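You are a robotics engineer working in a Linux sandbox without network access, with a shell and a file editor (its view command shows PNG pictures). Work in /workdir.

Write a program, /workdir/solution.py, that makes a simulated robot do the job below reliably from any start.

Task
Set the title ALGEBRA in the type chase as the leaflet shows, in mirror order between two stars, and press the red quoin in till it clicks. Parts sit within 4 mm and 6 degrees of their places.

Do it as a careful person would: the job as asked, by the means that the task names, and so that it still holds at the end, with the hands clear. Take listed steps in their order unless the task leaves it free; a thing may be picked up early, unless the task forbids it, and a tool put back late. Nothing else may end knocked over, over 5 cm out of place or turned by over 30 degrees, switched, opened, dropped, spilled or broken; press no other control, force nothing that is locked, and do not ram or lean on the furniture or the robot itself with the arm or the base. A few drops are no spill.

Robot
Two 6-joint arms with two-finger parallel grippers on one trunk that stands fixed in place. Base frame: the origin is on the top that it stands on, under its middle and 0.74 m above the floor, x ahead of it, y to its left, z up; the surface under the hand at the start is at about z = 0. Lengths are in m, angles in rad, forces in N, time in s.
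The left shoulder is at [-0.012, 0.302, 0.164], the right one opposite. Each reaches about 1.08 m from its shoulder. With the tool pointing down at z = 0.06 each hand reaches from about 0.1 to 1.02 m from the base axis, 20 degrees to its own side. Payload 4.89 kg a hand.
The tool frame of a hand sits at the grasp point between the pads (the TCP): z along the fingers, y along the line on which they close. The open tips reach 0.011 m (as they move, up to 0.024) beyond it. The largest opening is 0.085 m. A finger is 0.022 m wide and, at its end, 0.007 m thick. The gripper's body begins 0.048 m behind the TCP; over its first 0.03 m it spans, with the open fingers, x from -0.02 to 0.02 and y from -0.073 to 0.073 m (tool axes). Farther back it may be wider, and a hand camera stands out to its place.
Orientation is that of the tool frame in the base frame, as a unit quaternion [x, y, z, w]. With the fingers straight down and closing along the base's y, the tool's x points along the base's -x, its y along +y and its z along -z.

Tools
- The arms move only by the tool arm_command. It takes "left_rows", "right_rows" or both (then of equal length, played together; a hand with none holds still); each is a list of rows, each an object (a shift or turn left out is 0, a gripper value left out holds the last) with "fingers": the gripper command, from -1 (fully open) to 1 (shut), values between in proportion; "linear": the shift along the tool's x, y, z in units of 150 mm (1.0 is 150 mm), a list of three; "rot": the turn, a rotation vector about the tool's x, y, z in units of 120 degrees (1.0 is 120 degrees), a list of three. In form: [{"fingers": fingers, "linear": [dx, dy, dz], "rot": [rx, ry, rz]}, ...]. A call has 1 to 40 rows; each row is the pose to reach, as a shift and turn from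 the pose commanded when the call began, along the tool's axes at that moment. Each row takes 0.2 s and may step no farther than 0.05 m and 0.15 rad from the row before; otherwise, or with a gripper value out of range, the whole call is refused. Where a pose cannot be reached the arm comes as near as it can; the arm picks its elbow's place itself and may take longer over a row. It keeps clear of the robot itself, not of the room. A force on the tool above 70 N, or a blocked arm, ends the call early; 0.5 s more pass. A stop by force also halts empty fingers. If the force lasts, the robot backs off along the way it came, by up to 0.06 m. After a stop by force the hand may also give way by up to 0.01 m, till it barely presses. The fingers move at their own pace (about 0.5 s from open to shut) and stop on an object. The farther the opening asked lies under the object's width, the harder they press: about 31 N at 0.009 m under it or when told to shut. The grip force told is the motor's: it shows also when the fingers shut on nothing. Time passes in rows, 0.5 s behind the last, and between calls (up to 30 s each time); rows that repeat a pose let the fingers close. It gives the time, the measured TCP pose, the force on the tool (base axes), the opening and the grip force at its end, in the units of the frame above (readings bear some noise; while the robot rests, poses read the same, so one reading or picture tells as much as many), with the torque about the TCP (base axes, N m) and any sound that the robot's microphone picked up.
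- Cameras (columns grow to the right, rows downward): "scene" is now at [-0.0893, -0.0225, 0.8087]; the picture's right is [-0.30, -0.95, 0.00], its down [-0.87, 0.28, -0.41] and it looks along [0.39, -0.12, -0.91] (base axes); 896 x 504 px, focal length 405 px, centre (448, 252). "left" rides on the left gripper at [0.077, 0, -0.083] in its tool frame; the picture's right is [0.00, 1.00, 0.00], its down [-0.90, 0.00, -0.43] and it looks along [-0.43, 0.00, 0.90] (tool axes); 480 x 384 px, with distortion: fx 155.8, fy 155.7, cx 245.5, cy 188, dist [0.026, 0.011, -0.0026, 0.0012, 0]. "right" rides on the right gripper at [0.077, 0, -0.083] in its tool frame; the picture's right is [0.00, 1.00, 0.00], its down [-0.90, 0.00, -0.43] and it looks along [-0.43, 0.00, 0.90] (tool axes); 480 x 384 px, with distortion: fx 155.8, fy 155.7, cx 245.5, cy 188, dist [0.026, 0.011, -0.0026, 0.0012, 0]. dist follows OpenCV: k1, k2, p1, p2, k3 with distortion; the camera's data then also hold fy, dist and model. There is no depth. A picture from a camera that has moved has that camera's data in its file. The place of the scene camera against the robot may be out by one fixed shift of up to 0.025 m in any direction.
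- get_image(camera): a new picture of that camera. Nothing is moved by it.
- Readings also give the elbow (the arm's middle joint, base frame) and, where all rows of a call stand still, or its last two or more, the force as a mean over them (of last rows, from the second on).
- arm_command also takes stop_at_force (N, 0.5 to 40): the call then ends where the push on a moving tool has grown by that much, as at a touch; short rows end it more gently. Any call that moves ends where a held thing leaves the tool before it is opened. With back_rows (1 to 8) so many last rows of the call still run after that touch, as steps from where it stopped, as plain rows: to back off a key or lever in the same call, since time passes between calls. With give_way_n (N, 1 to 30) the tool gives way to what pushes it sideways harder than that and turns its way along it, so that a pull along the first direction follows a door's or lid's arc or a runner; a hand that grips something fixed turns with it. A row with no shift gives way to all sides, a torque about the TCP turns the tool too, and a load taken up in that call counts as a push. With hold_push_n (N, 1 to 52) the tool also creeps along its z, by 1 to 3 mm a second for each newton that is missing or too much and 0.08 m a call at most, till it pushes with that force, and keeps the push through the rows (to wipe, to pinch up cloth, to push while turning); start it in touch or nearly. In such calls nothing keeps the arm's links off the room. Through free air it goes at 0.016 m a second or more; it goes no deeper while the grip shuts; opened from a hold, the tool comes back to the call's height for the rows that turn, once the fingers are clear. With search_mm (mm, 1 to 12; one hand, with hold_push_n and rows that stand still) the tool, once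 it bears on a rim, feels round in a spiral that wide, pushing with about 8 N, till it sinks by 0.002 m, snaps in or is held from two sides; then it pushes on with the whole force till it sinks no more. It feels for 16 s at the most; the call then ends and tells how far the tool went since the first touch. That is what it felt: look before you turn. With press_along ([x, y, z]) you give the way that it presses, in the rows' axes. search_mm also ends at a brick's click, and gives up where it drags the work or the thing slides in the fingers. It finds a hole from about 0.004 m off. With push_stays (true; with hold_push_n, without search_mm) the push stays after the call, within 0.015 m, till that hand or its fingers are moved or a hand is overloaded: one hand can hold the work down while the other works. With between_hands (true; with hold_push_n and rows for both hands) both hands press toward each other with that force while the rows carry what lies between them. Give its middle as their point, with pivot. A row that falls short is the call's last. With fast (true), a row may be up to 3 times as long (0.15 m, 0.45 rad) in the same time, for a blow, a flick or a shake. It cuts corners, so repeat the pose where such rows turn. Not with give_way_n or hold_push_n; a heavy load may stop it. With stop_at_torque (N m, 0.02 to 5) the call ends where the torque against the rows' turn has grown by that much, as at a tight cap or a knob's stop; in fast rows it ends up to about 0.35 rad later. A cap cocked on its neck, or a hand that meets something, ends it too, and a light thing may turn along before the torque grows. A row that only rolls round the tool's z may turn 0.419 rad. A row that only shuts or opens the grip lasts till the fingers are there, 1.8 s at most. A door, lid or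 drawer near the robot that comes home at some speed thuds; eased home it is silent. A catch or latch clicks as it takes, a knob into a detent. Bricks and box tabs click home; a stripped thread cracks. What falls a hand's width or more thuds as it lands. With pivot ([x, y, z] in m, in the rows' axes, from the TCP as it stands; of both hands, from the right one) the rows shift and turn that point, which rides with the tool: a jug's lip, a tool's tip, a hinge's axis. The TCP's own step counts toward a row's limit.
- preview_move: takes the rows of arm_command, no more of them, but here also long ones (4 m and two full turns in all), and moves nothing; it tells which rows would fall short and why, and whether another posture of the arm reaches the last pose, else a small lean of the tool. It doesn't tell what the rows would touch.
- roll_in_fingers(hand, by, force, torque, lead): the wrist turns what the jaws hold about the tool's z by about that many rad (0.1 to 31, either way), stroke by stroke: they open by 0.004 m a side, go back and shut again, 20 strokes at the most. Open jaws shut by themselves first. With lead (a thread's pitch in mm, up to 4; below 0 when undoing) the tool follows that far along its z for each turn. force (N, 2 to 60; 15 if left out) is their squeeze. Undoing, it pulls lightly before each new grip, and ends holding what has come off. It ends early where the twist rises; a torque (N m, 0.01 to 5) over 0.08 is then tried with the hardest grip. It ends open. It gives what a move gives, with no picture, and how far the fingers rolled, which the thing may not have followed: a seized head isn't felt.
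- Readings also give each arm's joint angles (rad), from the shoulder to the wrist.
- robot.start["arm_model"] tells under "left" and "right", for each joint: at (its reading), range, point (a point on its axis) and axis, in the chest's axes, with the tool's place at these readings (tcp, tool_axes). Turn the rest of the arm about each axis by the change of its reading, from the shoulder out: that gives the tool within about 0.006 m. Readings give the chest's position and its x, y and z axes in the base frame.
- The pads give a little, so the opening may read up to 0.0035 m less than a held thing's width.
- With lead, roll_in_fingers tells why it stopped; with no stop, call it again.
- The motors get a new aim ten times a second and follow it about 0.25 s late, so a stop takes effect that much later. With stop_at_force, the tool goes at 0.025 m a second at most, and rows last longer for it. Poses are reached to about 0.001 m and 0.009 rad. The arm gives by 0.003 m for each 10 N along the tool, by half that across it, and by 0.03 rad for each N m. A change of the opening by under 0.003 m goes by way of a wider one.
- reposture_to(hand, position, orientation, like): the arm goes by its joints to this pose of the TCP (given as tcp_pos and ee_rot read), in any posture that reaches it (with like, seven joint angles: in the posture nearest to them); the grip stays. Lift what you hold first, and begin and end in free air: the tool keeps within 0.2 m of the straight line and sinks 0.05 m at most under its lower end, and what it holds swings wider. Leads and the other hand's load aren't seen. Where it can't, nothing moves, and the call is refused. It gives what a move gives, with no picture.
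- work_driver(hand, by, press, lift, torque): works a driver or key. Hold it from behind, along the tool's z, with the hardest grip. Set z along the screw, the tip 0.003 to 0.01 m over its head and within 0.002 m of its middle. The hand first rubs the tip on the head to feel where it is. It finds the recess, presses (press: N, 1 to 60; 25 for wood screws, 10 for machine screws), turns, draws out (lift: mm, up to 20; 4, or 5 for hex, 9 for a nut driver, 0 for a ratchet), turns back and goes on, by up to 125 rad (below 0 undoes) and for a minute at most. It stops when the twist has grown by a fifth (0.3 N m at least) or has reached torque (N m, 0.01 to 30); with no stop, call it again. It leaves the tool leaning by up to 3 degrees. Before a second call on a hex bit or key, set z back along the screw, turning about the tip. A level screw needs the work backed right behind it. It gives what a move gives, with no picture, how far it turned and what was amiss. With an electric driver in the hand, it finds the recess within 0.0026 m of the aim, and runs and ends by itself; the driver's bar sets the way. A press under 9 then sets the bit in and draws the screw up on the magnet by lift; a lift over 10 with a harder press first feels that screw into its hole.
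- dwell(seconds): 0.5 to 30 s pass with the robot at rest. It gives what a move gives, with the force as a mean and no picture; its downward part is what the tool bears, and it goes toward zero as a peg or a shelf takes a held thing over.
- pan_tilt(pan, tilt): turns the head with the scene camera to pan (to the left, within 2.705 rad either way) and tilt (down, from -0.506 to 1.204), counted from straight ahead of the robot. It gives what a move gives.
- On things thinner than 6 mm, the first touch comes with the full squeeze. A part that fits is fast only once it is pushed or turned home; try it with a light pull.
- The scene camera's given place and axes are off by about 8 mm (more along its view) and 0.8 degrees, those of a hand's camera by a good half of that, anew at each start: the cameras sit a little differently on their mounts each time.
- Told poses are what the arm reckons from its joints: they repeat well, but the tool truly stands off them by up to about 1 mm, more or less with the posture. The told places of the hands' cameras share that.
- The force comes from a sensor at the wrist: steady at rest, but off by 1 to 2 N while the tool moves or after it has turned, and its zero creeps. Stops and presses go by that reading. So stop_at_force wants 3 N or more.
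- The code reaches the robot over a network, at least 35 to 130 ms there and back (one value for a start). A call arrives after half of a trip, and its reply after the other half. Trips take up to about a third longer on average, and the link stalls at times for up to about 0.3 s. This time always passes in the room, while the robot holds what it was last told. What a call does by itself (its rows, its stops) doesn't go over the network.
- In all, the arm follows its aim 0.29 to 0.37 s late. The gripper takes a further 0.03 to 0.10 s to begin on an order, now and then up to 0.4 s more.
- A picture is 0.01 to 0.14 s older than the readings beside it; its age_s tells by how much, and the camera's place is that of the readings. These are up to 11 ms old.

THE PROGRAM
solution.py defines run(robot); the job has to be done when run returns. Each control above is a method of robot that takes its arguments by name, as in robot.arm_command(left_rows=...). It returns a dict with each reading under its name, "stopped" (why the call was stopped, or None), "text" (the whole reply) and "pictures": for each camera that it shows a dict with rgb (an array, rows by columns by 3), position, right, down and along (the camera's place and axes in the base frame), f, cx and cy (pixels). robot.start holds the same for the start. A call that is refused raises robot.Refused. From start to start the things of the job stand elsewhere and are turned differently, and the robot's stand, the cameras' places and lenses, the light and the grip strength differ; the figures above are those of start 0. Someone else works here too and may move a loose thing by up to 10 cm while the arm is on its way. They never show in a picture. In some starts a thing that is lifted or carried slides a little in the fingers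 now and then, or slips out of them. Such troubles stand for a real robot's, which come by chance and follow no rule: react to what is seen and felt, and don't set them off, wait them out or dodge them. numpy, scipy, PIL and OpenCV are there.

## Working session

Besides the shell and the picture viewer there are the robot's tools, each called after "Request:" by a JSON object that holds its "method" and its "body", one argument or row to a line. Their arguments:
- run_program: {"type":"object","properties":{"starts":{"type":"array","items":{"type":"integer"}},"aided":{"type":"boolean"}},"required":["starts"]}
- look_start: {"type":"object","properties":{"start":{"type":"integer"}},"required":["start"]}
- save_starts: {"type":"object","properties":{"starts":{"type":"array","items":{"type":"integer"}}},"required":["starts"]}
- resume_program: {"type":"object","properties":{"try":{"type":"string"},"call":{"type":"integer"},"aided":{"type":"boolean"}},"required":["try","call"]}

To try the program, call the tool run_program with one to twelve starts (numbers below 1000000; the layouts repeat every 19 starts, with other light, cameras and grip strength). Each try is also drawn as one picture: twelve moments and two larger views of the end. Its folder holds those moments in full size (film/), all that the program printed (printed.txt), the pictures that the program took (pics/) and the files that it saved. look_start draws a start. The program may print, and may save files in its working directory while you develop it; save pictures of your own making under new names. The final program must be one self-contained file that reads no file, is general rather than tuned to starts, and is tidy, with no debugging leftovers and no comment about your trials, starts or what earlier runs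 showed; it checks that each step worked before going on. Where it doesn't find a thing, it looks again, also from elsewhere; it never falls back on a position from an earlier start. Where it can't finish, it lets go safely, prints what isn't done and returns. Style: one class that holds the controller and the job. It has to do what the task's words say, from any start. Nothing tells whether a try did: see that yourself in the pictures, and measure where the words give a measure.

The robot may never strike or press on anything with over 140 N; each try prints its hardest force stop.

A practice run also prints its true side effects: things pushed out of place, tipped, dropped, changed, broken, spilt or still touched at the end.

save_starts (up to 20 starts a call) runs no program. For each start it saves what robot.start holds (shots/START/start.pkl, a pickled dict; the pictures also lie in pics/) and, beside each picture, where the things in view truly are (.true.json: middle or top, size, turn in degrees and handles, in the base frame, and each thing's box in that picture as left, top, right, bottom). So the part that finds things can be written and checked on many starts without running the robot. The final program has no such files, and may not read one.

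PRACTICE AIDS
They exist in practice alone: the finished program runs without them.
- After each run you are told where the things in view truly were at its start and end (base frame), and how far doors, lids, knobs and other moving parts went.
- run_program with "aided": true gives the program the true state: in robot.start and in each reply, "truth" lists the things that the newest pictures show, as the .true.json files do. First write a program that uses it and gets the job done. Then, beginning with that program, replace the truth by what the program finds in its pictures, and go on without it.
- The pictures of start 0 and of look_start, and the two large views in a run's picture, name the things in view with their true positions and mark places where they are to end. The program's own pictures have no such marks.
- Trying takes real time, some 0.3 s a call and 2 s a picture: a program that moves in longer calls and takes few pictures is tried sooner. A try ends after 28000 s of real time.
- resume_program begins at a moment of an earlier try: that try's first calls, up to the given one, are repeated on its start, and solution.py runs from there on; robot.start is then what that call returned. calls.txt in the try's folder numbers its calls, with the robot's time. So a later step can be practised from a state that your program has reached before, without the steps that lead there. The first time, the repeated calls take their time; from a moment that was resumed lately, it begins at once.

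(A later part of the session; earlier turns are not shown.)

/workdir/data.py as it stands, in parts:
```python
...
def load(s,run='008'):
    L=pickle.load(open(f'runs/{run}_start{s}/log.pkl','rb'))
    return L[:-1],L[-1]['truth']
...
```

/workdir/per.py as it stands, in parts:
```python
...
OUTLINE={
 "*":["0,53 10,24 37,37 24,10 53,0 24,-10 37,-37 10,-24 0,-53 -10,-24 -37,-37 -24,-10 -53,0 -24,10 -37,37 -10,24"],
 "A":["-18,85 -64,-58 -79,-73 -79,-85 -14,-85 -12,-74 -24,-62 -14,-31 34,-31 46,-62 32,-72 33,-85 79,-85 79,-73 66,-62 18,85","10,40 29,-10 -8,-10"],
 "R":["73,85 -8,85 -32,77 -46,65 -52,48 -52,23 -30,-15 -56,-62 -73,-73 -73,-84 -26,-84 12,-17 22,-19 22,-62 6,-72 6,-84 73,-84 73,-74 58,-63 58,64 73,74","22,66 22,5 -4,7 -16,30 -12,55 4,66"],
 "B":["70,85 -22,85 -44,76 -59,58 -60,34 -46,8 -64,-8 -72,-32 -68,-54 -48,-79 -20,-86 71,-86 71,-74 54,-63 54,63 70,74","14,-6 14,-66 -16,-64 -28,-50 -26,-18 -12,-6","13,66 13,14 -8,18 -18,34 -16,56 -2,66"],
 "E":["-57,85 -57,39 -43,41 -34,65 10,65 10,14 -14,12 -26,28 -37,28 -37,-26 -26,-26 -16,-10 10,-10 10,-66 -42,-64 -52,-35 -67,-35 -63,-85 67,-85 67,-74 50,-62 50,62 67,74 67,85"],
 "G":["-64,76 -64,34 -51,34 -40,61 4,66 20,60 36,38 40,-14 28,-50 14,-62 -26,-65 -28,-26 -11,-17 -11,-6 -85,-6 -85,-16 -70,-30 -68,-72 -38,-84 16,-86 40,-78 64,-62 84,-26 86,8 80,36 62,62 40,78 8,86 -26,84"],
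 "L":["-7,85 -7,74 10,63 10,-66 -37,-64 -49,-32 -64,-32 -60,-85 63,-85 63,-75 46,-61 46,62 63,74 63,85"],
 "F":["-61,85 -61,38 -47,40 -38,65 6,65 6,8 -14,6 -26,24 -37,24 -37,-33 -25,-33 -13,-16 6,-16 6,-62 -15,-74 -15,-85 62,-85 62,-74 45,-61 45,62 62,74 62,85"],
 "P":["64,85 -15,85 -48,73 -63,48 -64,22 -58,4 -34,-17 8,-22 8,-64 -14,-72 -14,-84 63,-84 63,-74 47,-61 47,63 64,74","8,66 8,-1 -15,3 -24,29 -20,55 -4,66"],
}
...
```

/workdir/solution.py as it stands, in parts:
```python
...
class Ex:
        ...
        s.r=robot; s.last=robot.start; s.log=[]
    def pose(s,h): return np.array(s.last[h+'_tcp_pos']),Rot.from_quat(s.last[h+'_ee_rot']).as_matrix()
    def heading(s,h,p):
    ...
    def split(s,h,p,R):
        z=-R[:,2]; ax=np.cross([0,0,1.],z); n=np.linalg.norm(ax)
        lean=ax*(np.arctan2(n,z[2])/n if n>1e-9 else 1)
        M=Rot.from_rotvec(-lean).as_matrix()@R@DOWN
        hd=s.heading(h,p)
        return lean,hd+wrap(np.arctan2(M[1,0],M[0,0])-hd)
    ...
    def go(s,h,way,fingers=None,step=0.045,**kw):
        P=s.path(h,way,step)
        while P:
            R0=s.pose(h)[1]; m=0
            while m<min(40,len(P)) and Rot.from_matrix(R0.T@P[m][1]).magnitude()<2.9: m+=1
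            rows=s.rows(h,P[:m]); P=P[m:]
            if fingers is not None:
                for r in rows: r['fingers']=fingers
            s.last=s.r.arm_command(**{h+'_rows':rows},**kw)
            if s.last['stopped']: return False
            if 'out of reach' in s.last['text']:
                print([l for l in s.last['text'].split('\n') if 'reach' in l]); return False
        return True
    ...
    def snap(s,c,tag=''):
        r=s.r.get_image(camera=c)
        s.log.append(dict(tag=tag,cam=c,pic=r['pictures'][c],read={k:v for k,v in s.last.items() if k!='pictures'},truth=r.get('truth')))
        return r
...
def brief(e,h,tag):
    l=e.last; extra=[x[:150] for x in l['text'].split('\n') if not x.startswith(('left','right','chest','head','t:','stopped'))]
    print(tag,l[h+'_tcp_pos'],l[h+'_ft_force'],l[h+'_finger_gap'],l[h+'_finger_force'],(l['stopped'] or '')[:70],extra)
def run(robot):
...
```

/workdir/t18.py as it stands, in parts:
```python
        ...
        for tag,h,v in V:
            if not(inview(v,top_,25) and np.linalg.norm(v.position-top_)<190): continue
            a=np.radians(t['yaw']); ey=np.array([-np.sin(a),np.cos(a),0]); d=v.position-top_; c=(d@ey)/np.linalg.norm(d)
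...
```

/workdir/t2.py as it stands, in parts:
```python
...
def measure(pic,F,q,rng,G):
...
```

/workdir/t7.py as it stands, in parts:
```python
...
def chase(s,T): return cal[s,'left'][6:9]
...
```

```bash
cd /workdir && cat > core.py <<'E'
"""Set ALGEBRA between two stars in the type chase and press the quoin home.

Lengths are in mm and angles in rad. A pose is (position, rotation matrix) and a frame is
(x, y, angle). In the frames of the board and the chase, u runs to the robot's right and v away
from it. A part is a box on a level surface; an upright sort has x along its width and y towards
the top of its letter, and a lying one whose face has been found has x out of that face.
"""
from itertools import product
from types import SimpleNamespace

import cv2
import numpy as np
from scipy.ndimage import map_coordinates
from scipy.optimize import least_squares
from scipy.spatial.transform import Rotation

STAR, QUOIN = "*", "Q"
LINE = "*ARBEGLA*Q"  # from the robot's left to its right, as on the leaflet
SPARES = "FP"
BODY, SORT_HEIGHT, QUOIN_HEIGHT, QUOIN_HEAD = 21.1, 23.0, 34.0, 16.0
WIDTH = {STAR: 12.4, "A": 18.0, "R": 17.0, "B": 16.4, "E": 15.5, "G": 19.2, "L": 14.3,
         "F": 14.0, "P": 15.0, QUOIN: 13.9}
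FALLEN_SIZES = [(23, BODY, 13), (23, BODY, 16), (23, BODY, 19), (23, 13, BODY), (23, 17, BODY),
                (BODY, 13, 23), (BODY, 17, 23)]
# The mirrored letters as they show on the faces: outlines and holes in tenths of a mm.
GLYPHS = {
    STAR: ["0,53 10,24 37,37 24,10 53,0 24,-10 37,-37 10,-24 0,-53 -10,-24 -37,-37 -24,-10 -53,0 "
           "-24,10 -37,37 -10,24"],
    "A": ["-18,85 -64,-58 -79,-73 -79,-85 -14,-85 -12,-74 -24,-62 -14,-31 34,-31 46,-62 32,-72 "
          "33,-85 79,-85 79,-73 66,-62 18,85", "10,40 29,-10 -8,-10"],
    "R": ["73,85 -8,85 -32,77 -46,65 -52,48 -52,23 -30,-15 -56,-62 -73,-73 -73,-84 -26,-84 12,-17 "
          "22,-19 22,-62 6,-72 6,-84 73,-84 73,-74 58,-63 58,64 73,74",
          "22,66 22,5 -4,7 -16,30 -12,55 4,66"],
    "B": ["70,85 -22,85 -44,76 -59,58 -60,34 -46,8 -64,-8 -72,-32 -68,-54 -48,-79 -20,-86 71,-86 "
          "71,-74 54,-63 54,63 70,74", "14,-6 14,-66 -16,-64 -28,-50 -26,-18 -12,-6",
          "13,66 13,14 -8,18 -18,34 -16,56 -2,66"],
    "E": ["-57,85 -57,39 -43,41 -34,65 10,65 10,14 -14,12 -26,28 -37,28 -37,-26 -26,-26 -16,-10 "
          "10,-10 10,-66 -42,-64 -52,-35 -67,-35 -63,-85 67,-85 67,-74 50,-62 50,62 67,74 67,85"],
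    "G": ["-64,76 -64,34 -51,34 -40,61 4,66 20,60 36,38 40,-14 28,-50 14,-62 -26,-65 -28,-26 "
          "-11,-17 -11,-6 -85,-6 -85,-16 -70,-30 -68,-72 -38,-84 16,-86 40,-78 64,-62 84,-26 86,8 "
          "80,36 62,62 40,78 8,86 -26,84"],
    "L": ["-7,85 -7,74 10,63 10,-66 -37,-64 -49,-32 -64,-32 -60,-85 63,-85 63,-75 46,-61 46,62 "
          "63,74 63,85"],
    "F": ["-61,85 -61,38 -47,40 -38,65 6,65 6,8 -14,6 -26,24 -37,24 -37,-33 -25,-33 -13,-16 6,-16 "
          "6,-62 -15,-74 -15,-85 62,-85 62,-74 45,-61 45,62 62,74 62,85"],
    "P": ["64,85 -15,85 -48,73 -63,48 -64,22 -58,4 -34,-17 8,-22 8,-64 -14,-72 -14,-84 63,-84 "
          "63,-74 47,-61 47,63 64,74", "8,66 8,-1 -15,3 -24,29 -20,55 -4,66"],
}

# Rectangles (u from, u to, v from, v to) of the chase and the board, and heights over the table.
CHASE, SLOT = (-101.5, 101.5, -39.7, 39.7), (-79.6, 79.6, -10.9, 10.9)
LABEL, RED_MARK = (-45.4, 45.4, -33.8, -20.1), (83.7, 96.4, -11.4, 11.4)
BOARD, TRAYS = (-340, 340, -150, 150), [(-315, -135, -82, 62), (135, 315, -82, 62)]
LEAFLET, WORK_AREA = (-330, 330, 163, 400), (-450, 450, -200, 158)
BOARD_Z, TRAY_Z, RIM_Z, SLOT_Z, CHASE_Z = 12, 16, 22, 20, 30
CLEAR_Z = 62  # nothing on the board reaches this high

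SIDE = {"left": 1, "right": -1}
TIP, FINGER_WIDTH, WRIST, ARM_OFFSET = 24, 22, 242, 133
OPEN, SHUT = 35, 0
DOWN = np.diag([-1.0, 1.0, -1.0])
UP = np.array([0.0, 0.0, 1.0])
LEVEL = np.eye(3)[:2]
FRONT = np.array([0.0, 0.0])

FACE_STEP, FACE_HALF, FACE_TURNS = 0.8, 16, np.arange(30) * np.pi / 15
CORNERS = np.array(list(product((-1, 1), repeat=3)))
EDGES = np.array([(i, j) for i in range(8) for j in range(i) if CORNERS[i] @ CORNERS[j] == 1])
NORMALS = np.vstack([np.eye(3), -np.eye(3)])
EDGE_FACES = (CORNERS[EDGES].mean(1) @ NORMALS.T > 0.9).astype(int)


def wrap(angle, period=2 * np.pi):
    return (angle + period / 2) % period - period / 2


def rotation(vector):
    return Rotation.from_rotvec(vector).as_matrix()


def yawed(angle):
    return rotation([0, 0, angle])


def pitched(angle):
    return rotation([0, angle, 0])


def heading(angle):
    return np.array([np.cos(angle), np.sin(angle), 0.0])


def grid(rows, columns):
    return np.stack(np.meshgrid(rows, columns, indexing="ij"), -1)


def to_world(frame, uv, z):
    xy = np.asarray(uv) @ yawed(frame[2])[:2, :2].T + frame[:2]
    return np.concatenate([xy, np.full(xy.shape[:-1] + (1,), float(z))], -1)


def to_frame(frame, points):
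    return (points[..., :2] - frame[:2]) @ yawed(frame[2])[:2, :2]


def inside(uv, rectangle, margin=0):
    u0, u1, v0, v1 = rectangle
    u, v = uv[..., 0], uv[..., 1]
    return (u > u0 - margin) & (u < u1 + margin) & (v > v0 - margin) & (v < v1 + margin)


def blur(image, sigma):
    return cv2.GaussianBlur(image, (0, 0), sigma)


def project(view, points):
    """The pixels at which points show in a view."""
    q = (points - view.position) @ view.axes.T
    x, y = np.moveaxis(q[..., :2] / np.maximum(q[..., 2:], 1e-3), -1, 0)
    k1, k2, p1, p2, k3 = view.distortion
    r = np.minimum(x * x + y * y, 5)
    gain = 1 + r * (k1 + r * (k2 + r * k3))
    bent = [x * gain + 2 * p1 * x * y + p2 * (r + 2 * x * x),
            y * gain + 2 * p2 * x * y + p1 * (r + 2 * y * y)]
    return np.stack(bent, -1) * view.focal + view.centre


def sample(image, pixels, order=1):
    return map_coordinates(image, [pixels[..., 1], pixels[..., 0]], order=order, mode="nearest")


def shade(view):
    return np.log(view.rgb[..., :2].mean(-1) + 25)


def remounted(view, mount):
    """The view with its camera shifted and turned on its mount."""
    return SimpleNamespace(**{**vars(view), "position": view.position + mount[:3] @ view.axes,
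                              "axes": rotation(mount[3:]).T @ view.axes})


def visible(view, points):
    """Which points lie in the picture and are not hidden by the camera's own fingers."""
    pixels = project(view, points)
    seen = ((pixels > 3) & (pixels < 2 * view.centre - 12)).all(-1)
    seen &= (points - view.position) @ view.axes[2] > 0
    if view.tool is None:
        return seen
    tcp, axes = view.tool
    eye, rays = (view.position - tcp) @ axes, (points - view.position) @ axes
    share = (eye[0] - FINGER_WIDTH / 2 - 2) / np.maximum(-rays[..., 0], 1e-6)
    y, z = np.moveaxis(eye[1:] + share[..., None] * rays[..., 1:], -1, 0)
    between = (abs(y) < view.gap / 2 - 3) & (z > -20)
    return seen & ((share > 1) | (z > view.reach + 3) | between)


def without_shading(values, basis, noise=0.0):
    values = values - basis @ (basis.T @ values)
    return values / np.sqrt(values @ values + len(values) * noise ** 2)


def face_model(kind):
    """Turned templates of a face for searching, and a fine one for fitting."""
    image = np.zeros((401, 401), np.float32)
    outlines = [np.array([p.split(",") for p in line.split()], np.int32) for line in GLYPHS[kind]]
    cv2.fillPoly(image, [outline + 200 for outline in outlines], 1)
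    half = (WIDTH[kind] / 2 - 0.8, BODY / 2 - 1.0)
    steps = np.arange(-FACE_HALF, FACE_HALF + 1) * FACE_STEP
    xy = np.array([grid(steps, steps).reshape(-1, 2) @ yawed(a)[:2, :2] for a in FACE_TURNS])
    masks = (abs(xy) < half).all(-1).astype(np.float32)
    turned = sample(blur(image, 7), 10 * xy + 200)
    turned = masks * (turned - (turned * masks).sum(1, keepdims=True) / masks.sum(1, keepdims=True))
    turned /= np.linalg.norm(turned, axis=1, keepdims=True)
    xy = grid(*[np.arange(-18, 19) * 0.6] * 2).reshape(-1, 2)
    xy = xy[(abs(xy) < half).all(-1)]
    powers = [xy[:, 0] ** i * xy[:, 1] ** j for i in range(3) for j in range(3 - i)]
    basis = np.linalg.qr(np.array(powers).T)[0]
    fine = without_shading(sample(blur(image, 5.5), 10 * xy + 200), basis)
    return SimpleNamespace(turned=turned.T, masks=masks.T, xy=xy, basis=basis, fine=fine)


def box_scores(view, image, boxes):
    """How well boxes (x, y, yaw, three sizes, base) enclose what is bright in the image."""
    cos, sin, half = np.cos(boxes[:, 2:3]), np.sin(boxes[:, 2:3]), boxes[:, 3:6] / 2
    middle = np.c_[boxes[:, :2], boxes[:, 6] + half[:, 2]]
    x, y, z = np.moveaxis(CORNERS * half[:, None], -1, 0)
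    corners = project(view, middle[:, None] + np.stack([cos * x - sin * y, sin * x + cos * y, z], -1))
    x, y, z = np.hsplit(view.position - middle, 3)
    facing = np.c_[cos * x + sin * y, cos * y - sin * x, z] @ NORMALS.T > np.tile(half, 2)
    faces_seen = facing @ EDGE_FACES.T
    start, end = corners[:, EDGES[:, 0]], corners[:, EDGES[:, 1]]
    length = np.linalg.norm(end - start, axis=-1) + 1e-6
    out = (end - start)[..., ::-1] * [1, -1] / length[..., None]
    out *= np.sign((out * (start - corners.mean(1, keepdims=True))).sum(-1, keepdims=True))
    on = start[:, :, None] + (end - start)[:, :, None] * np.linspace(0.1, 0.9, 5)[:, None]
    step = sample(image, on - out[:, :, None]) - sample(image, on + out[:, :, None])
    step = np.tanh(step / 0.08).mean(-1)
    gain = length * np.where(faces_seen == 1, step, 0.5 * abs(step) * (faces_seen == 2))
    return gain.sum(1) / (length * (faces_seen == 1)).sum(1).mean()


def fit_box(views, xy, shapes, reach, red=False):
    """The brass or red box near xy, of one of the shapes (three sizes, base): (score, box)."""
    images = []
    for view in views:
        r, g, b = np.moveaxis(blur(view.rgb, 0.7), -1, 0)
        images.append((r - g) / (r + g + 60) if red else (1.5 * g - 0.5 * r - b) / (g + b + 100))

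    def scores(boxes):
        return np.mean([box_scores(v, image, boxes) for v, image in zip(views, images)], 0)

    shifts = np.arange(-reach, reach + 0.1, 2.0)
    boxes = np.array([(xy[0] + x, xy[1] + y, turn * np.pi / 12, *shape)
                      for x, y, turn, shape in product(shifts, shifts, range(12), shapes)])
    random = np.random.default_rng(0)
    for spread in (1, 0.5, 0.25, 0.12):
        boxes = np.repeat(boxes[np.argsort(-scores(boxes))[:12]], 40, 0)
        boxes[1:, :3] += random.normal(size=(len(boxes) - 1, 3)) * [1, 1, 0.12] * spread
    final = scores(boxes)
    return final.max(), boxes[final.argmax()]


def match_plan(picture_at, plan, half, around, reach, turns, step):
    """The frame in which a plan (rectangles with their tones) best fits a picture from above."""
    uv = grid(np.arange(-half[0], half[0] + 1, step), np.arange(-half[1], half[1] + 1, step))
    drawing = np.zeros(uv.shape[:2], np.float32)
    for rectangle, tone in plan:
        drawing[inside(uv, rectangle)] = tone
    uv = grid(*[np.arange(-h - reach, h + reach + 1, step) for h in half])
    best = (-1, None)
    for turn in turns:
        frame = np.r_[around[:2], turn]
        picture = picture_at(to_world(frame, uv, 0)[..., :2]).astype(np.float32)
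        _, score, _, (j, i) = cv2.minMaxLoc(cv2.matchTemplate(picture, drawing, cv2.TM_CCOEFF_NORMED))
        if score > best[0]:
            best = (score, np.r_[to_world(frame, np.array([i, j]) * step - reach, 0)[:2], turn])
    return best


def at_height(xy, z):
    return np.concatenate([xy, np.full(xy.shape[:-1] + (1,), float(z))], -1)


def chase_edges(view, frame, reach):
    """Rays to the edges of the chase's top, label and red mark, with the u or v they should hit."""
    r, g, _ = np.moveaxis(np.log(blur(view.rgb, 0.5) + 40), -1, 0)
    eye, offsets, rows = to_frame(frame, view.position), np.arange(-reach, reach + 0.01, 0.1), []
    for shape, (rectangle, image) in enumerate(((CHASE, -r - g), (LABEL, r + g), (RED_MARK, 2 * (r - g)))):
        for side, place in enumerate(rectangle):
            axis, out = side // 2, side % 2 * 2 - 1
            if rectangle is CHASE and out * (eye[axis] - place) > 0:
                continue
            low, high = rectangle[2 - 2 * axis:4 - 2 * axis]
            uv = grid(np.linspace(low + 2, high - 2, max(5, int((high - low) / 4))), place + out * offsets)
            points = to_world(frame, uv if axis else uv[..., ::-1], CHASE_Z)
            profile = sample(image, project(view, points), order=3)
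            drop = profile[:, :-8] - profile[:, 8:]
            best = drop.argmax(1)
            good = (best > 0) & (best < drop.shape[1] - 1) & (drop.max(1) > 0.16)
            for i in np.flatnonzero(good & visible(view, points).all(1)):
                ray = view.axes @ (points[i, best[i] + 4] - view.position)
                rows.append([*ray, axis, place, out, shape])
    return np.array(rows).reshape(-1, 7)


def edge_errors(view, edges, frame, swell):
    """How far the edges miss the chase in this frame; blur swells each shape a little."""
    rays = edges[:, :3] @ view.axes
    uv = to_frame(frame, view.position + rays * (CHASE_Z - view.position[2]) / rays[:, 2:])
    across = np.where(edges[:, 3] > 0, uv[:, 1], uv[:, 0])
    return across - edges[:, 4] - edges[:, 5] * swell[edges[:, 6].astype(int)]


def hand_spheres(gap):
    """The hand as spheres (x, y, z, radius) in its tool frame."""
    fingers = [(x, side * (gap / 2 + y), z, 2) for x, y, z, side in
               product(np.linspace(-11, 11, 5), (-2, 2.5, 7), (TIP, 12, 0, -12), (-1, 1))]
    knuckles = [(x, side * (gap / 2 + y), z, 12) for x, (y, z), side in
                product((-8, 8), ((8, -26), (16, -42)), (-1, 1))]
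    palm = [(0, y, -68, 22) for y in (-52, -26, 0, 26, 52)]
    wrist = [(0, 0, -120, 45), (0, 0, -170, 45), (0, 0, -WRIST, 65)]
    return np.array(fingers + knuckles + palm + wrist + [(77, 0, -83, 20), (50, 0, -95, 18)])


def make_part(kind, frame, size, base, upright):
    return SimpleNamespace(kind=kind, frame=np.array(frame, float), size=np.array(size, float),
                           base=base, upright=upright, faced=False)


def middle_of(part):
    return np.r_[part.frame[:2], part.base + part.size[2] / 2]


def top_of(part):
    return np.r_[part.frame[:2], part.base + part.size[2]]


class Typesetter:
    def __init__(self, robot):
        self.robot, self.state = robot, robot.start
        chest = 1000 * np.array(robot.start["chest position"])
        self.base = {hand: (chest + 1000 * np.array(robot.start["arm_model"][hand]["point"][0]))[:2]
                     for hand in SIDE}
        self.aim = {hand: self.pose(hand) for hand in SIDE}
        self.hand = "left"  # the hand at work; the other one is parked
        self.mount = {hand: np.zeros(6) for hand in SIDE}
        self.white = {}
        self.faces = {kind: face_model(kind) for kind in GLYPHS}
        self.chase = self.board = self.load = None
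        self.loose, self.seated = [], []
        self.row_end = SLOT[0]
        self.clicked = False

    def note(self, *words):
        pass

    # ---- Moving

    def pose(self, hand):
        return (1000 * np.array(self.state[hand + "_tcp_pos"]),
                Rotation.from_quat(self.state[hand + "_ee_rot"]).as_matrix())

    def gap(self):
        return 1000 * self.state[self.hand + "_finger_gap"]

    def wrist_offset(self, hand, pose):
        return (pose[0] - WRIST * pose[1][:, 2])[:2] - self.base[hand]

    def lean_and_yaw(self, hand, pose):
        """The tool's lean (a rotation vector), its yaw, and how far that twists the wrist."""
        shaft = -pose[1][:, 2]
        lean = np.cross(UP, shaft) / np.sinc(np.arccos(min(shaft[2], 1)) / np.pi)
        level = rotation(-lean) @ pose[1] @ DOWN
        x, y = self.wrist_offset(hand, pose)
        arm = np.arctan2(y, x) + SIDE[hand] * np.arcsin(min(1, ARM_OFFSET / np.hypot(x, y)))
        twist = wrap(np.arctan2(level[1, 0], level[0, 0]) - arm)
        return lean, arm + twist, twist

    def between(self, start, end, step, turn):
        """Poses after start up to end; the yaw goes the way round that the wrist can follow."""
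        a, b = (np.r_[p[0], np.hstack(self.lean_and_yaw(self.hand, p)[:2])] for p in (start, end))
        count = max(np.linalg.norm((b - a)[:3]) / step, np.linalg.norm((b - a)[3:]) / turn)
        return [(x[:3], rotation(x[3:6]) @ yawed(x[6]) @ DOWN)
                for x in np.linspace(a, b, int(count) + 2)[1:]]

    def rows(self, poses):
        position, axes = self.aim[self.hand]
        return [{"linear": list((p - position) @ axes / 150),
                 "rot": list(Rotation.from_matrix(axes.T @ r).as_rotvec() / np.radians(120))}
                for p, r in poses]

    def command(self, rows, **options):
        self.state = self.robot.arm_command(**{self.hand + "_rows": rows}, **options)
        self.clicked |= "snap" in self.state["text"]
        if self.load and (self.gap() < self.load.width - 4 or "left the tool" in self.state["text"]):
            self.note("lost", self.load.part.kind, self.pose(self.hand)[0], self.gap())
            self.load = None

    def follow(self, way, gap=None, step=45, **options):
        """Move through the poses. False if the hand was stopped or fell short."""
        poses = [self.aim[self.hand]]
        for goal in way:
            poses += self.between(poses[-1], goal, step, 0.12)
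        poses = poses[1:] + poses[-1:] * 2
        while poses:
            rows = self.rows(poses[:40])
            far = [i for i, row in enumerate(rows) if np.linalg.norm(row["rot"]) > 1.35]
            rows = rows[:far[0]] if far else rows
            if gap is not None:
                rows[0]["fingers"] = 1 - 2 * gap / 85
            self.command(rows, **options)
            if self.state["stopped"] or "out of reach" in self.state["text"]:
                self.aim[self.hand] = self.pose(self.hand)
                self.note("stopped", self.state["stopped"] or self.state["text"])
                return False
            self.aim[self.hand], poses = poses[len(rows) - 1], poses[len(rows):]
        if np.linalg.norm(self.aim[self.hand][0] - self.pose(self.hand)[0]) > 2 and not options:
            self.note("resync", self.aim[self.hand][0] - self.pose(self.hand)[0])
            self.aim[self.hand] = self.pose(self.hand)
        return True

    def set_fingers(self, gap):
        self.command([{"fingers": 1 - 2 * gap / 85}])
        if self.state["stopped"]:
            self.aim[self.hand] = self.pose(self.hand)

    def rise(self, by):
        position, axes = self.aim[self.hand]
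        return self.follow([(position + by * UP, axes)], step=20)

    def lower(self, pose, force):
        """Move gently towards the pose till something is touched. True if nothing was."""
        return self.follow([pose], step=5, stop_at_force=force)

    def surface(self, points, margin=0):
        """The height of the table, board, trays, leaflet and chase within margin of the points."""
        z = np.zeros(points.shape[:-1])
        if self.board is not None:
            uv = to_frame(self.board, points)
            z = np.where(inside(uv, BOARD, margin), BOARD_Z, z)
            for tray in TRAYS:
                z = np.where(inside(uv, tray, margin), RIM_Z, z)
                z = np.where(inside(uv, tray, -5 - margin), TRAY_Z, z)
            slope = np.minimum(15 + 2 * (uv[..., 1] + margin - LEAFLET[2]), 275)
            z = np.where(inside(uv, LEAFLET, margin), slope, z)
        if self.chase is not None:
            uv = to_frame(self.chase, points)
            z = np.where(inside(uv, CHASE, margin), np.maximum(z, CHASE_Z), z)
            z = np.where(inside(uv, SLOT, -margin), SLOT_Z, z)
        return z

    def skyline(self, points, margin, but=None):
        """Like surface, with the parts that stand on it."""
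        z = self.surface(points, margin)
        for part in self.loose + self.seated:
            if part is not but:
                x, y = part.size[:2] / 2
                near = inside(to_frame(part.frame, points), (-x, x, -y, y), margin)
                z = np.where(near, np.maximum(z, top_of(part)[2]), z)
        return z

    def headroom(self, pose, gap, but=None):
        """How far the hand could sink from this pose before it meets something."""
        spheres = hand_spheres(gap)
        points = pose[0] + spheres[:, :3] @ pose[1].T
        return (points[:, 2] - spheres[:, 3] - self.skyline(points, spheres[:, 3], but)).min()

    def lifted(self, pose):
        """The pose, raised till the hand and its load pass over everything."""
        spheres = hand_spheres(OPEN)
        if self.load:
            corners = self.load.middle + CORNERS * self.load.part.size / 2 @ self.load.axes.T
            spheres = np.vstack([spheres, np.c_[corners, np.full(8, 2)]])
        points = pose[0] + spheres[:, :3] @ pose[1].T
        floor = np.maximum(self.surface(points, spheres[:, 3] + 3), CLEAR_Z)
        return pose[0] + max(0, (floor + spheres[:, 3] - points[:, 2]).max()) * UP, pose[1]

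    def way_to(self, goal):
        """Up, across without coming close to the arm's own base, and down to the goal."""
        start = self.aim[self.hand]
        ends = [self.lifted(start), self.lifted(goal)]
        least = min([270] + [np.linalg.norm(self.wrist_offset(self.hand, end)) for end in ends])
        way = [ends[0]] * 2 if ends[0][0][2] > start[0][2] + 5 else []
        for position, axes in self.between(*ends, 85, 0.35):
            offset = self.wrist_offset(self.hand, (position, axes))
            outward = offset * max(0, least / np.linalg.norm(offset) - 1)
            way.append(self.lifted((position + np.r_[outward, 0], axes)))
        return way + [way[-1], goal] * bool(ends[1][0][2] > goal[0][2])

    def travel(self, goal):
        return self.follow(self.way_to(goal), gap=None if self.load else OPEN)

    def suits_arm(self, hand, pose):
        """A quick test of reach: the wrist is neither too near, twisted too far nor hanging low."""
        offset = self.wrist_offset(hand, pose)
        radius = np.linalg.norm(offset)
        return (245 < radius < 860 and pose[1][:2, 2] @ offset / radius < 0.35
                and abs(self.lean_and_yaw(hand, pose)[2]) < 2.85)

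    def can_reach(self, first, *then):
        rows = self.rows(self.way_to(first) + list(then))
        text = self.robot.preview_move(**{self.hand + "_rows": rows})["text"]
        if "short" in text:
            self.note("preview", self.hand, first[0], text[:230])
        return "short" not in text

    def park(self):
        return self.follow(self.way_to((np.array([450, 450 * SIDE[self.hand], 350]), DOWN)), gap=OPEN)

    def use(self, hand):
        if hand != self.hand:
            self.park()
            self.hand = hand

    def hands_for(self, point):
        """Both hands, the better one for work at this point first."""
        return sorted(SIDE, key=lambda hand: -SIDE[hand] * point[1] - 100 * (hand == self.hand))

    # ---- Seeing

    def look(self, camera=None):
        camera = camera or self.hand
        picture = self.robot.get_image(camera=camera)["pictures"][camera]
        rgb = picture["rgb"].astype(np.float32)
        white = self.white.get(camera, np.percentile(rgb, 90, axis=(0, 1)))
        view = SimpleNamespace(
            rgb=rgb * np.float32(200 / white), white=white, position=1000 * np.array(picture["position"]),
            axes=np.array([picture["right"], picture["down"], picture["along"]]),
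            focal=np.array([picture["f"], picture.get("fy", picture["f"])]),
            centre=np.array([picture["cx"], picture["cy"]]), distortion=picture.get("dist", [0] * 5),
            tool=self.pose(camera) if camera in SIDE else None,
            gap=0 if self.load else self.gap(), reach=TIP + 24 * bool(self.load))
        return remounted(view, self.mount.get(camera, np.zeros(6)))

    def look_at(self, target, bearings, out=60, up=125):
        """A view of the target from one of the bearings, or None if no hand can get there."""
        for hand in self.hands_for(target):
            options = []
            position, axes = self.aim[hand]
            for bearing, scale, turn, tilt in product(bearings, (1, 1.35), range(16), (0, 0.4, -0.4, 0.8)):
                tool = yawed(turn * np.pi / 8) @ pitched(tilt) @ DOWN
                offset = scale * (out * heading(bearing) + up * UP)
                x, y, z = -offset @ tool
                if -0.2 < -x / z < 0.45 and abs(y / z) < 1.0:
                    pose = (target + offset - tool @ [77, 0, -83], tool)
                    effort = (np.linalg.norm(pose[0] - position) + 40 * np.linalg.norm(tool - axes)
                              + 200 * abs(tilt) + 600 * (scale - 1))
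                    options.append((effort, pose))
            poses = (pose for _, pose in sorted(options, key=lambda option: option[0])
                     if self.suits_arm(hand, pose) and self.lifted(pose)[0][2] <= pose[0][2])
            for _, pose in zip(range(8), poses):
                self.use(hand)
                if self.can_reach(pose) and self.travel(pose):
                    return self.look()
        return None

    def read_face(self, views, origin, plane, reach, kinds=GLYPHS):
        """The face that best fits the plane near the origin: its score, kind, middle and turn."""
        shades = [shade(view) for view in views]
        count, side = int(reach / FACE_STEP), 2 * FACE_HALF + 1
        steps = np.arange(-count - FACE_HALF, count + FACE_HALF + 1) * FACE_STEP
        windows = []
        for view, image in zip(views, shades):
            patch = sample(image, project(view, origin + grid(steps, steps) @ plane))
            patches = np.lib.stride_tricks.sliding_window_view(patch - patch.mean(), (side, side))
            windows.append(patches.reshape(-1, side * side))
        shifts = grid(*[np.arange(-count, count + 1) * FACE_STEP] * 2).reshape(-1, 2)
        guesses = []
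        for kind in kinds:
            face, area = self.faces[kind], self.faces[kind].masks.sum(0)
            scores = sum(w @ face.turned / np.sqrt(abs(w * w @ face.masks - (w @ face.masks) ** 2 / area)
                                                   + 0.003 * area) for w in windows)
            for turn in np.argsort(-scores.max(0))[:4]:
                at = scores[:, turn].argmax()
                guesses.append((scores[at, turn], kind, (*shifts[at], FACE_TURNS[turn])))

        def fit(kind, guess):
            face = self.faces[kind]

            def errors(frame):
                points = origin + to_world(frame, face.xy, 0)[:, :2] @ plane
                return np.concatenate([
                    without_shading(sample(image, project(view, points)), face.basis, 0.07) - face.fine
                    for view, image in zip(views, shades)])

            result = least_squares(errors, guess, x_scale=[1, 1, 0.1], xtol=1e-3, ftol=1e-3, max_nfev=15)
            score = 1 + result.fun @ np.tile(face.fine, len(views)) / len(views)
            return SimpleNamespace(score=score, kind=kind, frame=result.x, turn=result.x[2],
                                   middle=origin + result.x[:2] @ plane)

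        fits = [fit(kind, guess) for _, kind, guess in sorted(guesses, reverse=True)[:12]]
        best = max(fits, key=lambda found: found.score)
        if best.kind == STAR:
            fits += [fit(STAR, best.frame + [0, 0, eighth * np.pi / 4]) for eighth in (1, 2, 3)]
        return max(fits, key=lambda found: found.score)

    def match_chase(self, view, around, reach, turns, step):
        image = shade(view)
        return match_plan(lambda xy: sample(image, project(view, at_height(xy, CHASE_Z))),
                          [(CHASE, -1), (LABEL, 0)], (110, 48), around, reach, turns, step)

    def find_chase(self):
        """Find the chase roughly with the head camera."""
        self.park()
        for pan in (0, 0.3, -0.3):
            self.state = self.robot.pan_tilt(pan=pan, tilt=1.15)
            score, frame = self.match_chase(self.look("scene"), (300, 0), 240,
                                            np.radians(np.arange(-180, 1, 2)), 2)
            self.note("find chase", score, frame)
            if score > 0.6:
                self.chase = frame
                return True
        return False

    def fit_chase(self, views, edges, free_mount):
        """Fit the chase's frame, and the camera's mount too if asked, to its edges in the views."""
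        start = np.r_[self.chase, np.zeros(9)]
        scale = np.r_[1, 1, 0.005, 1, 1, 1, 1, 1, 1, 0.005, 0.005, 0.005]
        weight = np.r_[0.02, 0.02, 0.2, 1, 1, 1, np.full(6, 0.01 if free_mount else 100)]
        x = start
        for reach in (4, 2.5, 1.5):
            edges = edges or [chase_edges(remounted(view, x[6:]), x[:3], reach) for view in views]

            def errors(x):
                misses = [edge_errors(remounted(view, x[6:]), found, x[:3], x[3:6])
                          for view, found in zip(views, edges)]
                return np.concatenate(misses + [(x - start) / scale * weight])

            result = least_squares(errors, x, x_scale=scale, loss="cauchy", f_scale=reach / 6)
            x, edges = result.x, None
        return x, int((abs(result.fun[:-12]) < 0.4).sum()), len(result.fun) - 12

    def calibrate(self):
        """Find how the working hand's camera sits on its mount, from views all round the chase."""
        side, views = SIDE[self.hand], []
        self.mount[self.hand] = np.zeros(6)
        for u, v, z, yaw, tilt in ((0, 40, 170, 0, 0), (0, 65, 90, 0, 0), (60 * side, 60, 95, -0.7 * side, 0.35),
                                   (35, 0, 90, -np.pi / 2, 0), (-35, 0, 90, -np.pi / 2, 0),
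                                   (0, 30, 95, 0, -0.45), (-35, 0, 90, np.pi / 2, 0), (35, 0, 90, np.pi / 2, 0)):
            pose = (to_world(self.chase, (u, v), z),
                    yawed(self.chase[2] + np.pi / 2 + yaw) @ pitched(tilt) @ DOWN)
            if self.suits_arm(self.hand, pose) and self.travel(self.lifted(pose)):
                views.append(self.look())
        if len(views) < 5:
            return False
        turns = self.chase[2] + np.radians(np.arange(-4, 5))
        frames = [self.match_chase(view, self.chase, 40, turns, 1)[1] for view in views]
        self.chase = np.median(frames, 0)
        x, good, count = self.fit_chase(views, [chase_edges(*pair, 4) for pair in zip(views, frames)], True)
        self.note("calibrate", self.hand, x, good, count, np.array(frames) - self.chase)
        if good < max(200, 0.7 * count):
            return False
        self.chase, self.mount[self.hand] = x[:3], x[6:]
        self.white[self.hand] = np.median([view.white for view in views], 0)
        return True

    def track_chase(self, view):
        """Correct the chase's frame from one close view. False if it is no longer there."""
        x, good, count = self.fit_chase([view], None, False)
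        self.note("track", self.hand, (x[:3] - self.chase) * [1, 1, 57.3], x[3:6], good, count)
        if good < max(12, 0.5 * count):
            return False
        for part in self.seated:
            part.frame = np.r_[to_world(x, to_frame(self.chase, part.frame), 0)[:2], x[2]]
        self.chase = x[:3]
        return True

    def overview(self, shift):
        """Views of the whole work area from above."""
        frame = self.board if self.board is not None else self.chase
        views = []
        for hand in self.hands_for(FRONT):
            self.use(hand)
            for u, v in ((50, 130), (150, 0), (250, 60), (340, 120)):
                position = to_world(frame, (-SIDE[hand] * (u + shift), v - shift), 200)
                for tilt in (0, 0.3):
                    pose = self.lifted((position, pitched(tilt) @ DOWN))
                    if self.suits_arm(hand, pose) and self.travel(pose):
                        views.append(self.look())
                        break
        return views

    def fused(self, views, points, measure):
        """The median over the views of what measure makes of their pictures of these points."""
        layers = []
        for view in views:
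            pixels = project(view, points).astype(np.float32)
            rgb = cv2.remap(view.rgb, pixels, None, cv2.INTER_LINEAR, borderMode=cv2.BORDER_REPLICATE)
            good = visible(view, points) & (np.linalg.norm(points - view.position, axis=-1) < 420)
            layers.append(np.ma.array(measure(rgb), mask=~good))
        return np.ma.median(np.ma.array(layers), 0).filled(0).astype(np.float32)

    def find_board(self, views):
        xy = grid(np.arange(-100, 700, 2.0), np.arange(-600, 600, 2.0))
        mosaic = self.fused(views, at_height(xy, BOARD_Z), lambda rgb: rgb[..., 2] / (rgb[..., 0] + 20))
        mosaic[mosaic == 0] = np.median(mosaic[mosaic > 0])
        score, self.board = match_plan(
            lambda points: sample(mosaic, (points - xy[0, 0])[..., ::-1] / 2),
            [(BOARD, 1)] + [(tray, 0) for tray in TRAYS], (360, 162), self.chase, 120,
            self.chase[2] + np.radians(np.arange(-6, 6.1, 0.25)), 1.5)
        self.note("board", score, self.board)
        return score > 0.5

    def sightings(self, views):
        """The places where something small, yellow, red or patterned stands out, clearest first."""
        disc = cv2.getStructuringElement(cv2.MORPH_ELLIPSE, (21, 21))

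        def bumps(image):
            return cv2.morphologyEx(blur(image, 0.7), cv2.MORPH_TOPHAT, disc)

        def salience(rgb):
            r, g, b = np.moveaxis(np.log(rgb + 40), -1, 0)
            yellow = bumps(rgb[..., 1] - rgb[..., 2]) / (blur(rgb[..., 1], 5) + 60) + bumps(g - b) / 2
            return blur(yellow + bumps(r - g) + 0.3 * bumps(-b) + 2 * abs(g - blur(g, 1.5)), 2)

        uv = grid(np.arange(-500, 500, 2.0), np.arange(-250, 220, 2.0))
        points = to_world(self.board, uv, 20)
        score = self.fused(views, points, salience)
        score -= np.maximum(*[cv2.morphologyEx(score, cv2.MORPH_OPEN, np.ones(line))
                              for line in ((1, 29), (29, 1))]) * 0.8
        score = blur(score, 1.5)
        peaks = (score >= cv2.dilate(score, np.ones((13, 13)))) & (score > 0.13) & inside(uv, WORK_AREA)
        peaks &= ~inside(to_frame(self.chase, points), RED_MARK, 5)
        for base in self.base.values():
            peaks &= np.linalg.norm(points[..., :2] - base, axis=-1) > 90
        order = np.argsort(-score[peaks])
        self.note("sightings", np.c_[points[peaks][order, :2], 100 * score[peaks][order]].round().astype(int).tolist())
        return points[peaks][order, :2]

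    def supports(self, xy):
        """The heights on which something near xy may rest."""
        heights = set(self.surface(xy + grid((-8, 0, 8), (-8, 0, 8))).ravel())
        if SLOT_Z in heights:
            heights.add(CHASE_Z)
        return [z for z in heights if z != RIM_Z and z <= CHASE_Z] or [0]

    def identify(self, views, xy):
        """The part that the views show near xy, or None."""
        bases = self.supports(xy)
        face = max((self.read_face(views, np.r_[xy, z + SORT_HEIGHT], LEVEL, 13) for z in bases),
                   key=lambda found: found.score)
        self.note("face", xy, face.kind, face.score, face.middle, np.degrees(face.turn))
        if face.score > 0.64:
            return make_part(face.kind, np.r_[face.middle[:2], face.turn], (WIDTH[face.kind], BODY, SORT_HEIGHT),
                             face.middle[2] - SORT_HEIGHT, True)
        stem = QUOIN_HEIGHT - QUOIN_HEAD
        red, head = fit_box(views, xy, [(WIDTH[QUOIN], BODY, QUOIN_HEAD, z + stem) for z in bases], 12, True)
        brass, box = fit_box(views, xy, [(*size, z) for size in FALLEN_SIZES for z in bases], 10)
        self.note("boxes", red, head, brass, box)
        if red > max(0.55, brass):
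            return make_part(QUOIN, head[:3], (WIDTH[QUOIN], BODY, QUOIN_HEIGHT), head[6] - stem, True)
        if brass > 0.45:
            return make_part(None, box[:3], box[3:6], box[6], False)
        return None

    def inspect(self, xy):
        """Look closely at a place from two sides and list the part that is there."""
        target = np.r_[xy, max(self.supports(xy)) + 15]
        bearings, views = np.arange(8) * np.pi / 4, []
        for _ in range(2):
            view = self.look_at(target, bearings)
            if view:
                views.append(view)
                x, y, _ = view.position - target
                bearings = bearings[abs(wrap(bearings - np.arctan2(y, x))) > 1.3]
        part = self.identify(views, xy) if views else None
        if part is None or self.known_at(part.frame[:2], 10):
            return None
        part.views = views
        self.loose.append(part)
        return part

    def known_at(self, xy, reach):
        return any(np.linalg.norm(part.frame[:2] - xy) < reach for part in self.loose + self.seated)

    def forget(self, part):
        self.loose = [other for other in self.loose if other is not part]

    def survey(self, views):
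        """Bring the list of loose parts up to date."""
        places = self.sightings(views)
        self.loose = [part for part in self.loose
                      if any(np.linalg.norm(place - part.frame[:2]) < 15 for place in places)]
        misses = 0
        for place in places:
            if len(self.loose + self.seated) >= len(LINE + SPARES) or misses > 8:
                break
            if not self.known_at(place, 15) and not self.inspect(place):
                misses += 1

    def find_nick(self, star):
        """Turn the star's frame so that its nick is on the -y side, as on the letters."""
        for _ in range(2):
            for side in (-1, 1):
                view = self.look_at(top_of(star), [star.frame[2] + side * np.pi / 2], 85, 115)
                if view is None:
                    continue
                star.views.append(view)
                face = self.read_face([view], top_of(star), LEVEL, 5, STAR)
                across, along = heading(star.frame[2] + side * np.pi / 2), heading(star.frame[2])
                wall = grid(np.arange(4, 14, 0.5), np.linspace(-4, 4, 9)) @ np.array([-UP, along])
                profile = sample(shade(view), project(view, face.middle + across * BODY / 2 + wall)).mean(1)
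                dip = (np.minimum(profile[:-12], profile[12:]) - profile[6:-6]).max()
                self.note("nick", side, face.score, dip)
                if face.score > 0.55 and dip > 0.1:
                    star.frame[2] += np.pi * (side > 0)
                    star.faced = True
                    return True
            face = self.read_face(star.views, top_of(star), LEVEL, 5, STAR)
            if face.score < 0.6:
                break
            star.frame = np.r_[face.middle[:2], face.turn]
        return False

    def find_face(self, part):
        """Look at a lying sort's sides. Returns how many of them could not be seen."""
        unseen = 0
        for bearing in part.frame[2] + np.array([0, 2, 1, 3]) * np.pi / 2:
            view = self.look_at(middle_of(part), [bearing], 105, 115)
            if view is None:
                unseen += 1
                continue
            part.views.append(view)
            plane = np.array([heading(bearing + np.pi / 2), UP])
            face = self.read_face([view], middle_of(part) + heading(bearing) * SORT_HEIGHT / 2, plane, 6)
            self.note("side", np.degrees(bearing), face.kind, face.score, face.frame)
            if face.score > 0.66:
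                sizes = [(SORT_HEIGHT, BODY, WIDTH[face.kind]), (SORT_HEIGHT, WIDTH[face.kind], BODY)]
                part.size = np.array(sizes[bool(abs(np.cos(face.turn)) > 0.7)])
                part.kind, part.faced, part.frame[2] = face.kind, True, bearing
                self.refit(part, part.views)
                break
        return unseen

    def refit(self, part, views):
        """Correct a part's frame from the views. False if it is not there any more."""
        if part.upright and part.kind != QUOIN:
            face = self.read_face(views, top_of(part), LEVEL, 6, part.kind)
            found, frame = face.score > 0.58, np.r_[face.middle[:2], face.turn]
            period = np.pi / 4 if part.kind == STAR else 2 * np.pi
            score = face.score
        else:
            shape = (*part.size, part.base)
            if part.upright:
                shape = (*part.size[:2], QUOIN_HEAD, top_of(part)[2] - QUOIN_HEAD)
            score, box = fit_box(views, part.frame[:2], [shape], 4, part.kind == QUOIN)
            found, frame, period = score > 0.4, box[:3], np.pi / 2
        change = np.r_[frame[:2] - part.frame[:2], wrap(frame[2] - part.frame[2], period)]
        self.note("refit", part.kind, score, change * [1, 1, 57.3])
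        if not found or np.linalg.norm(change[:2]) > 6 or abs(change[2]) > 0.25:
            return False
        part.frame += change
        return True

    # ---- Handling

    def grasp(self, part, turn, lean, shift, spare):
        """The tool's pose and opening for a grip on the part near its top; turn is in quarters."""
        tool = yawed(part.frame[2] + turn * np.pi / 2) @ pitched(lean) @ DOWN
        tips = top_of(part) + shift * heading(part.frame[2] + turn % 2 * np.pi / 2)
        tips[2] = max(tips[2] - 10.5, part.base + 2.5 + FINGER_WIDTH / 2 * abs(np.sin(lean)))
        width = part.size[1 - turn % 2]
        return (tips - TIP * tool[:, 2], tool), width + 2 * spare, width

    def grasp_fits(self, hand, part, grip):
        pose, gap, _ = self.grasp(part, *grip)
        return self.suits_arm(hand, pose) and self.headroom(pose, gap, part) > 0

    def hover(self, part, grip):
        position, axes = self.grasp(part, *grip)[0]
        return position + 42 * UP, axes

    def choose_grip(self, part, grips):
        """The first of the grips that a hand can take, with that hand put to work."""
        for hand in self.hands_for(part.frame):
            fitting = (grip for grip in grips if self.grasp_fits(hand, part, grip))
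            tried = set()
            for grip in fitting:
                if grip[:2] not in tried:
                    tried.add(grip[:2])
                    self.use(hand)
                    if self.can_reach(self.hover(part, grip), self.grasp(part, *grip)[0]):
                        return grip
        return None

    def pick(self, part, grip):
        """Take the part and lift it. Where that fails, its place is looked at anew."""
        self.note("pick", self.hand, part.kind, part.frame, grip)
        if not self.travel(self.hover(part, grip)):
            return False
        views = [self.look()] if part.upright else part.views[-2:] + [self.look()]
        there = self.refit(part, views[-1:]) and (part.upright or self.refit(part, views))
        pose, gap, width = self.grasp(part, *grip)
        self.forget(part)
        if there and self.headroom(pose, gap) > -1:
            self.follow([(pose[0] + 22 * UP, pose[1])], gap=gap)
            if self.lower(pose, 8):
                self.set_fingers(SHUT)
                position, axes = self.pose(self.hand)
                self.note("gripped", self.gap(), width, position - pose[0])
                if abs(self.gap() - width) < (1.2 if part.upright else 7):
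                    middle = (middle_of(part) - position) @ axes * [1, 0, 1]
                    self.load = SimpleNamespace(part=part, middle=middle, width=self.gap(),
                                                axes=pose[1].T @ yawed(part.frame[2]))
                    self.rise(42)
                    return self.load is not None
            self.set_fingers(gap)
            self.rise(42)
        self.inspect(part.frame[:2])
        return False

    def carrying(self, middle, axes):
        """The tool's pose that gives the load this middle and these axes."""
        tool = axes @ self.load.axes.T
        return middle - tool @ self.load.middle, tool

    def load_middle(self):
        position, axes = self.pose(self.hand)
        return position + axes @ self.load.middle

    def release(self):
        gap, self.load = self.load.width + 10, None
        self.set_fingers(gap)
        self.rise(42)

    def free_spots(self):
        """Level, roomy places on the board that both cameras can circle, nearest first."""
        points = to_world(self.board, grid(np.arange(-280, 281, 20), np.arange(-120, 111, 10)), 0).reshape(-1, 3)
        points[:, 2] = self.surface(points)
        good = (self.surface(points, 24) == points[:, 2]) & (self.skyline(points, 38) <= RIM_Z)
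        for base in self.base.values():
            good &= np.linalg.norm(points[:, :2] - base, axis=1) > 310
        return sorted(points[good], key=lambda point: np.linalg.norm(point - self.aim[self.hand][0]))

    def put_down(self, upend=False):
        """Set the load down in a free place, on its former base or with its x up, and look at it."""
        turn = pitched(-np.pi / 2) if upend else np.eye(3)
        height = self.load.part.size[0 if upend else 2]
        for spot in self.free_spots()[::3][:12]:
            poses = [self.carrying(spot + height / 2 * UP, yawed(k * np.pi / 8) @ turn) for k in range(16)]
            poses = [pose for pose in poses if self.suits_arm(self.hand, pose)
                     and self.headroom(pose, self.load.width + 10) > -0.5]
            poses.sort(key=lambda pose: abs(self.lean_and_yaw(self.hand, pose)[2]))
            for position, axes in poses[:4]:
                above = (position + 12 * UP, axes)
                if not self.can_reach(above, (position, axes)):
                    continue
                self.note("put down", spot, upend)
                if self.travel(self.lifted(above)) and self.load:
                    self.lower((position - 4 * UP, axes), 4)
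                if not self.load:
                    return False
                self.note("put at", self.pose(self.hand)[0] - position)
                if self.pose(self.hand)[0][2] < position[2] + 9:
                    self.release()
                    return self.inspect(spot[:2]) is not None
                break
        return False

    def move_aside(self, part):
        """Bring a part to a place where it is easy to see and to grip."""
        grips = [(turn, lean, shift, spare) for lean in (0, 0.3, -0.3, 0.6, -0.6, 0.85)
                 for spare, shift in ((7, 0), (7, 5), (7, -5), (4, 0), (4, 5), (4, -5), (4, 9), (4, -9))
                 for turn in range(4)]
        grip = self.choose_grip(part, grips)
        return grip is not None and self.pick(part, grip) and self.put_down()

    def stand_up(self, part):
        """Give a lying part a quarter turn towards standing: gripped leaning one way, set down the other."""
        if not part.faced and self.find_face(part) and not part.faced:
            return self.move_aside(part)
        grips = [(turn, lean, 2.5, spare) for spare in (7, 4)
                 for turn, lean in ((2, -0.6), (2, -0.7), (0, 0.95))]
        grip = self.choose_grip(part, grips)
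        if grip is None:
            return self.move_aside(part)
        return self.pick(part, grip) and self.put_down(upend=True)

    # ---- Setting the line

    def in_slot(self, u, v, foot):
        """The tool's pose that holds the load over or in the slot, its foot at that height."""
        return self.carrying(to_world(self.chase, (u, v), foot + self.load.part.size[2] / 2),
                             yawed(self.chase[2]))

    def foot(self):
        return self.load_middle()[2] - self.load.part.size[2] / 2

    def sits_in_hand(self, view):
        """Whether the load still is where it was gripped."""
        part = self.load.part
        position, axes = self.pose(self.hand)
        x, y, _ = axes @ self.load.axes[:, 0]
        held = make_part(part.kind, np.r_[self.load_middle()[:2], np.arctan2(y, x)], part.size, self.foot(), True)
        before = held.frame.copy()
        return self.refit(held, [view]) and np.linalg.norm((held.frame - before)[:2]) < 2

    def enter_slot(self, u):
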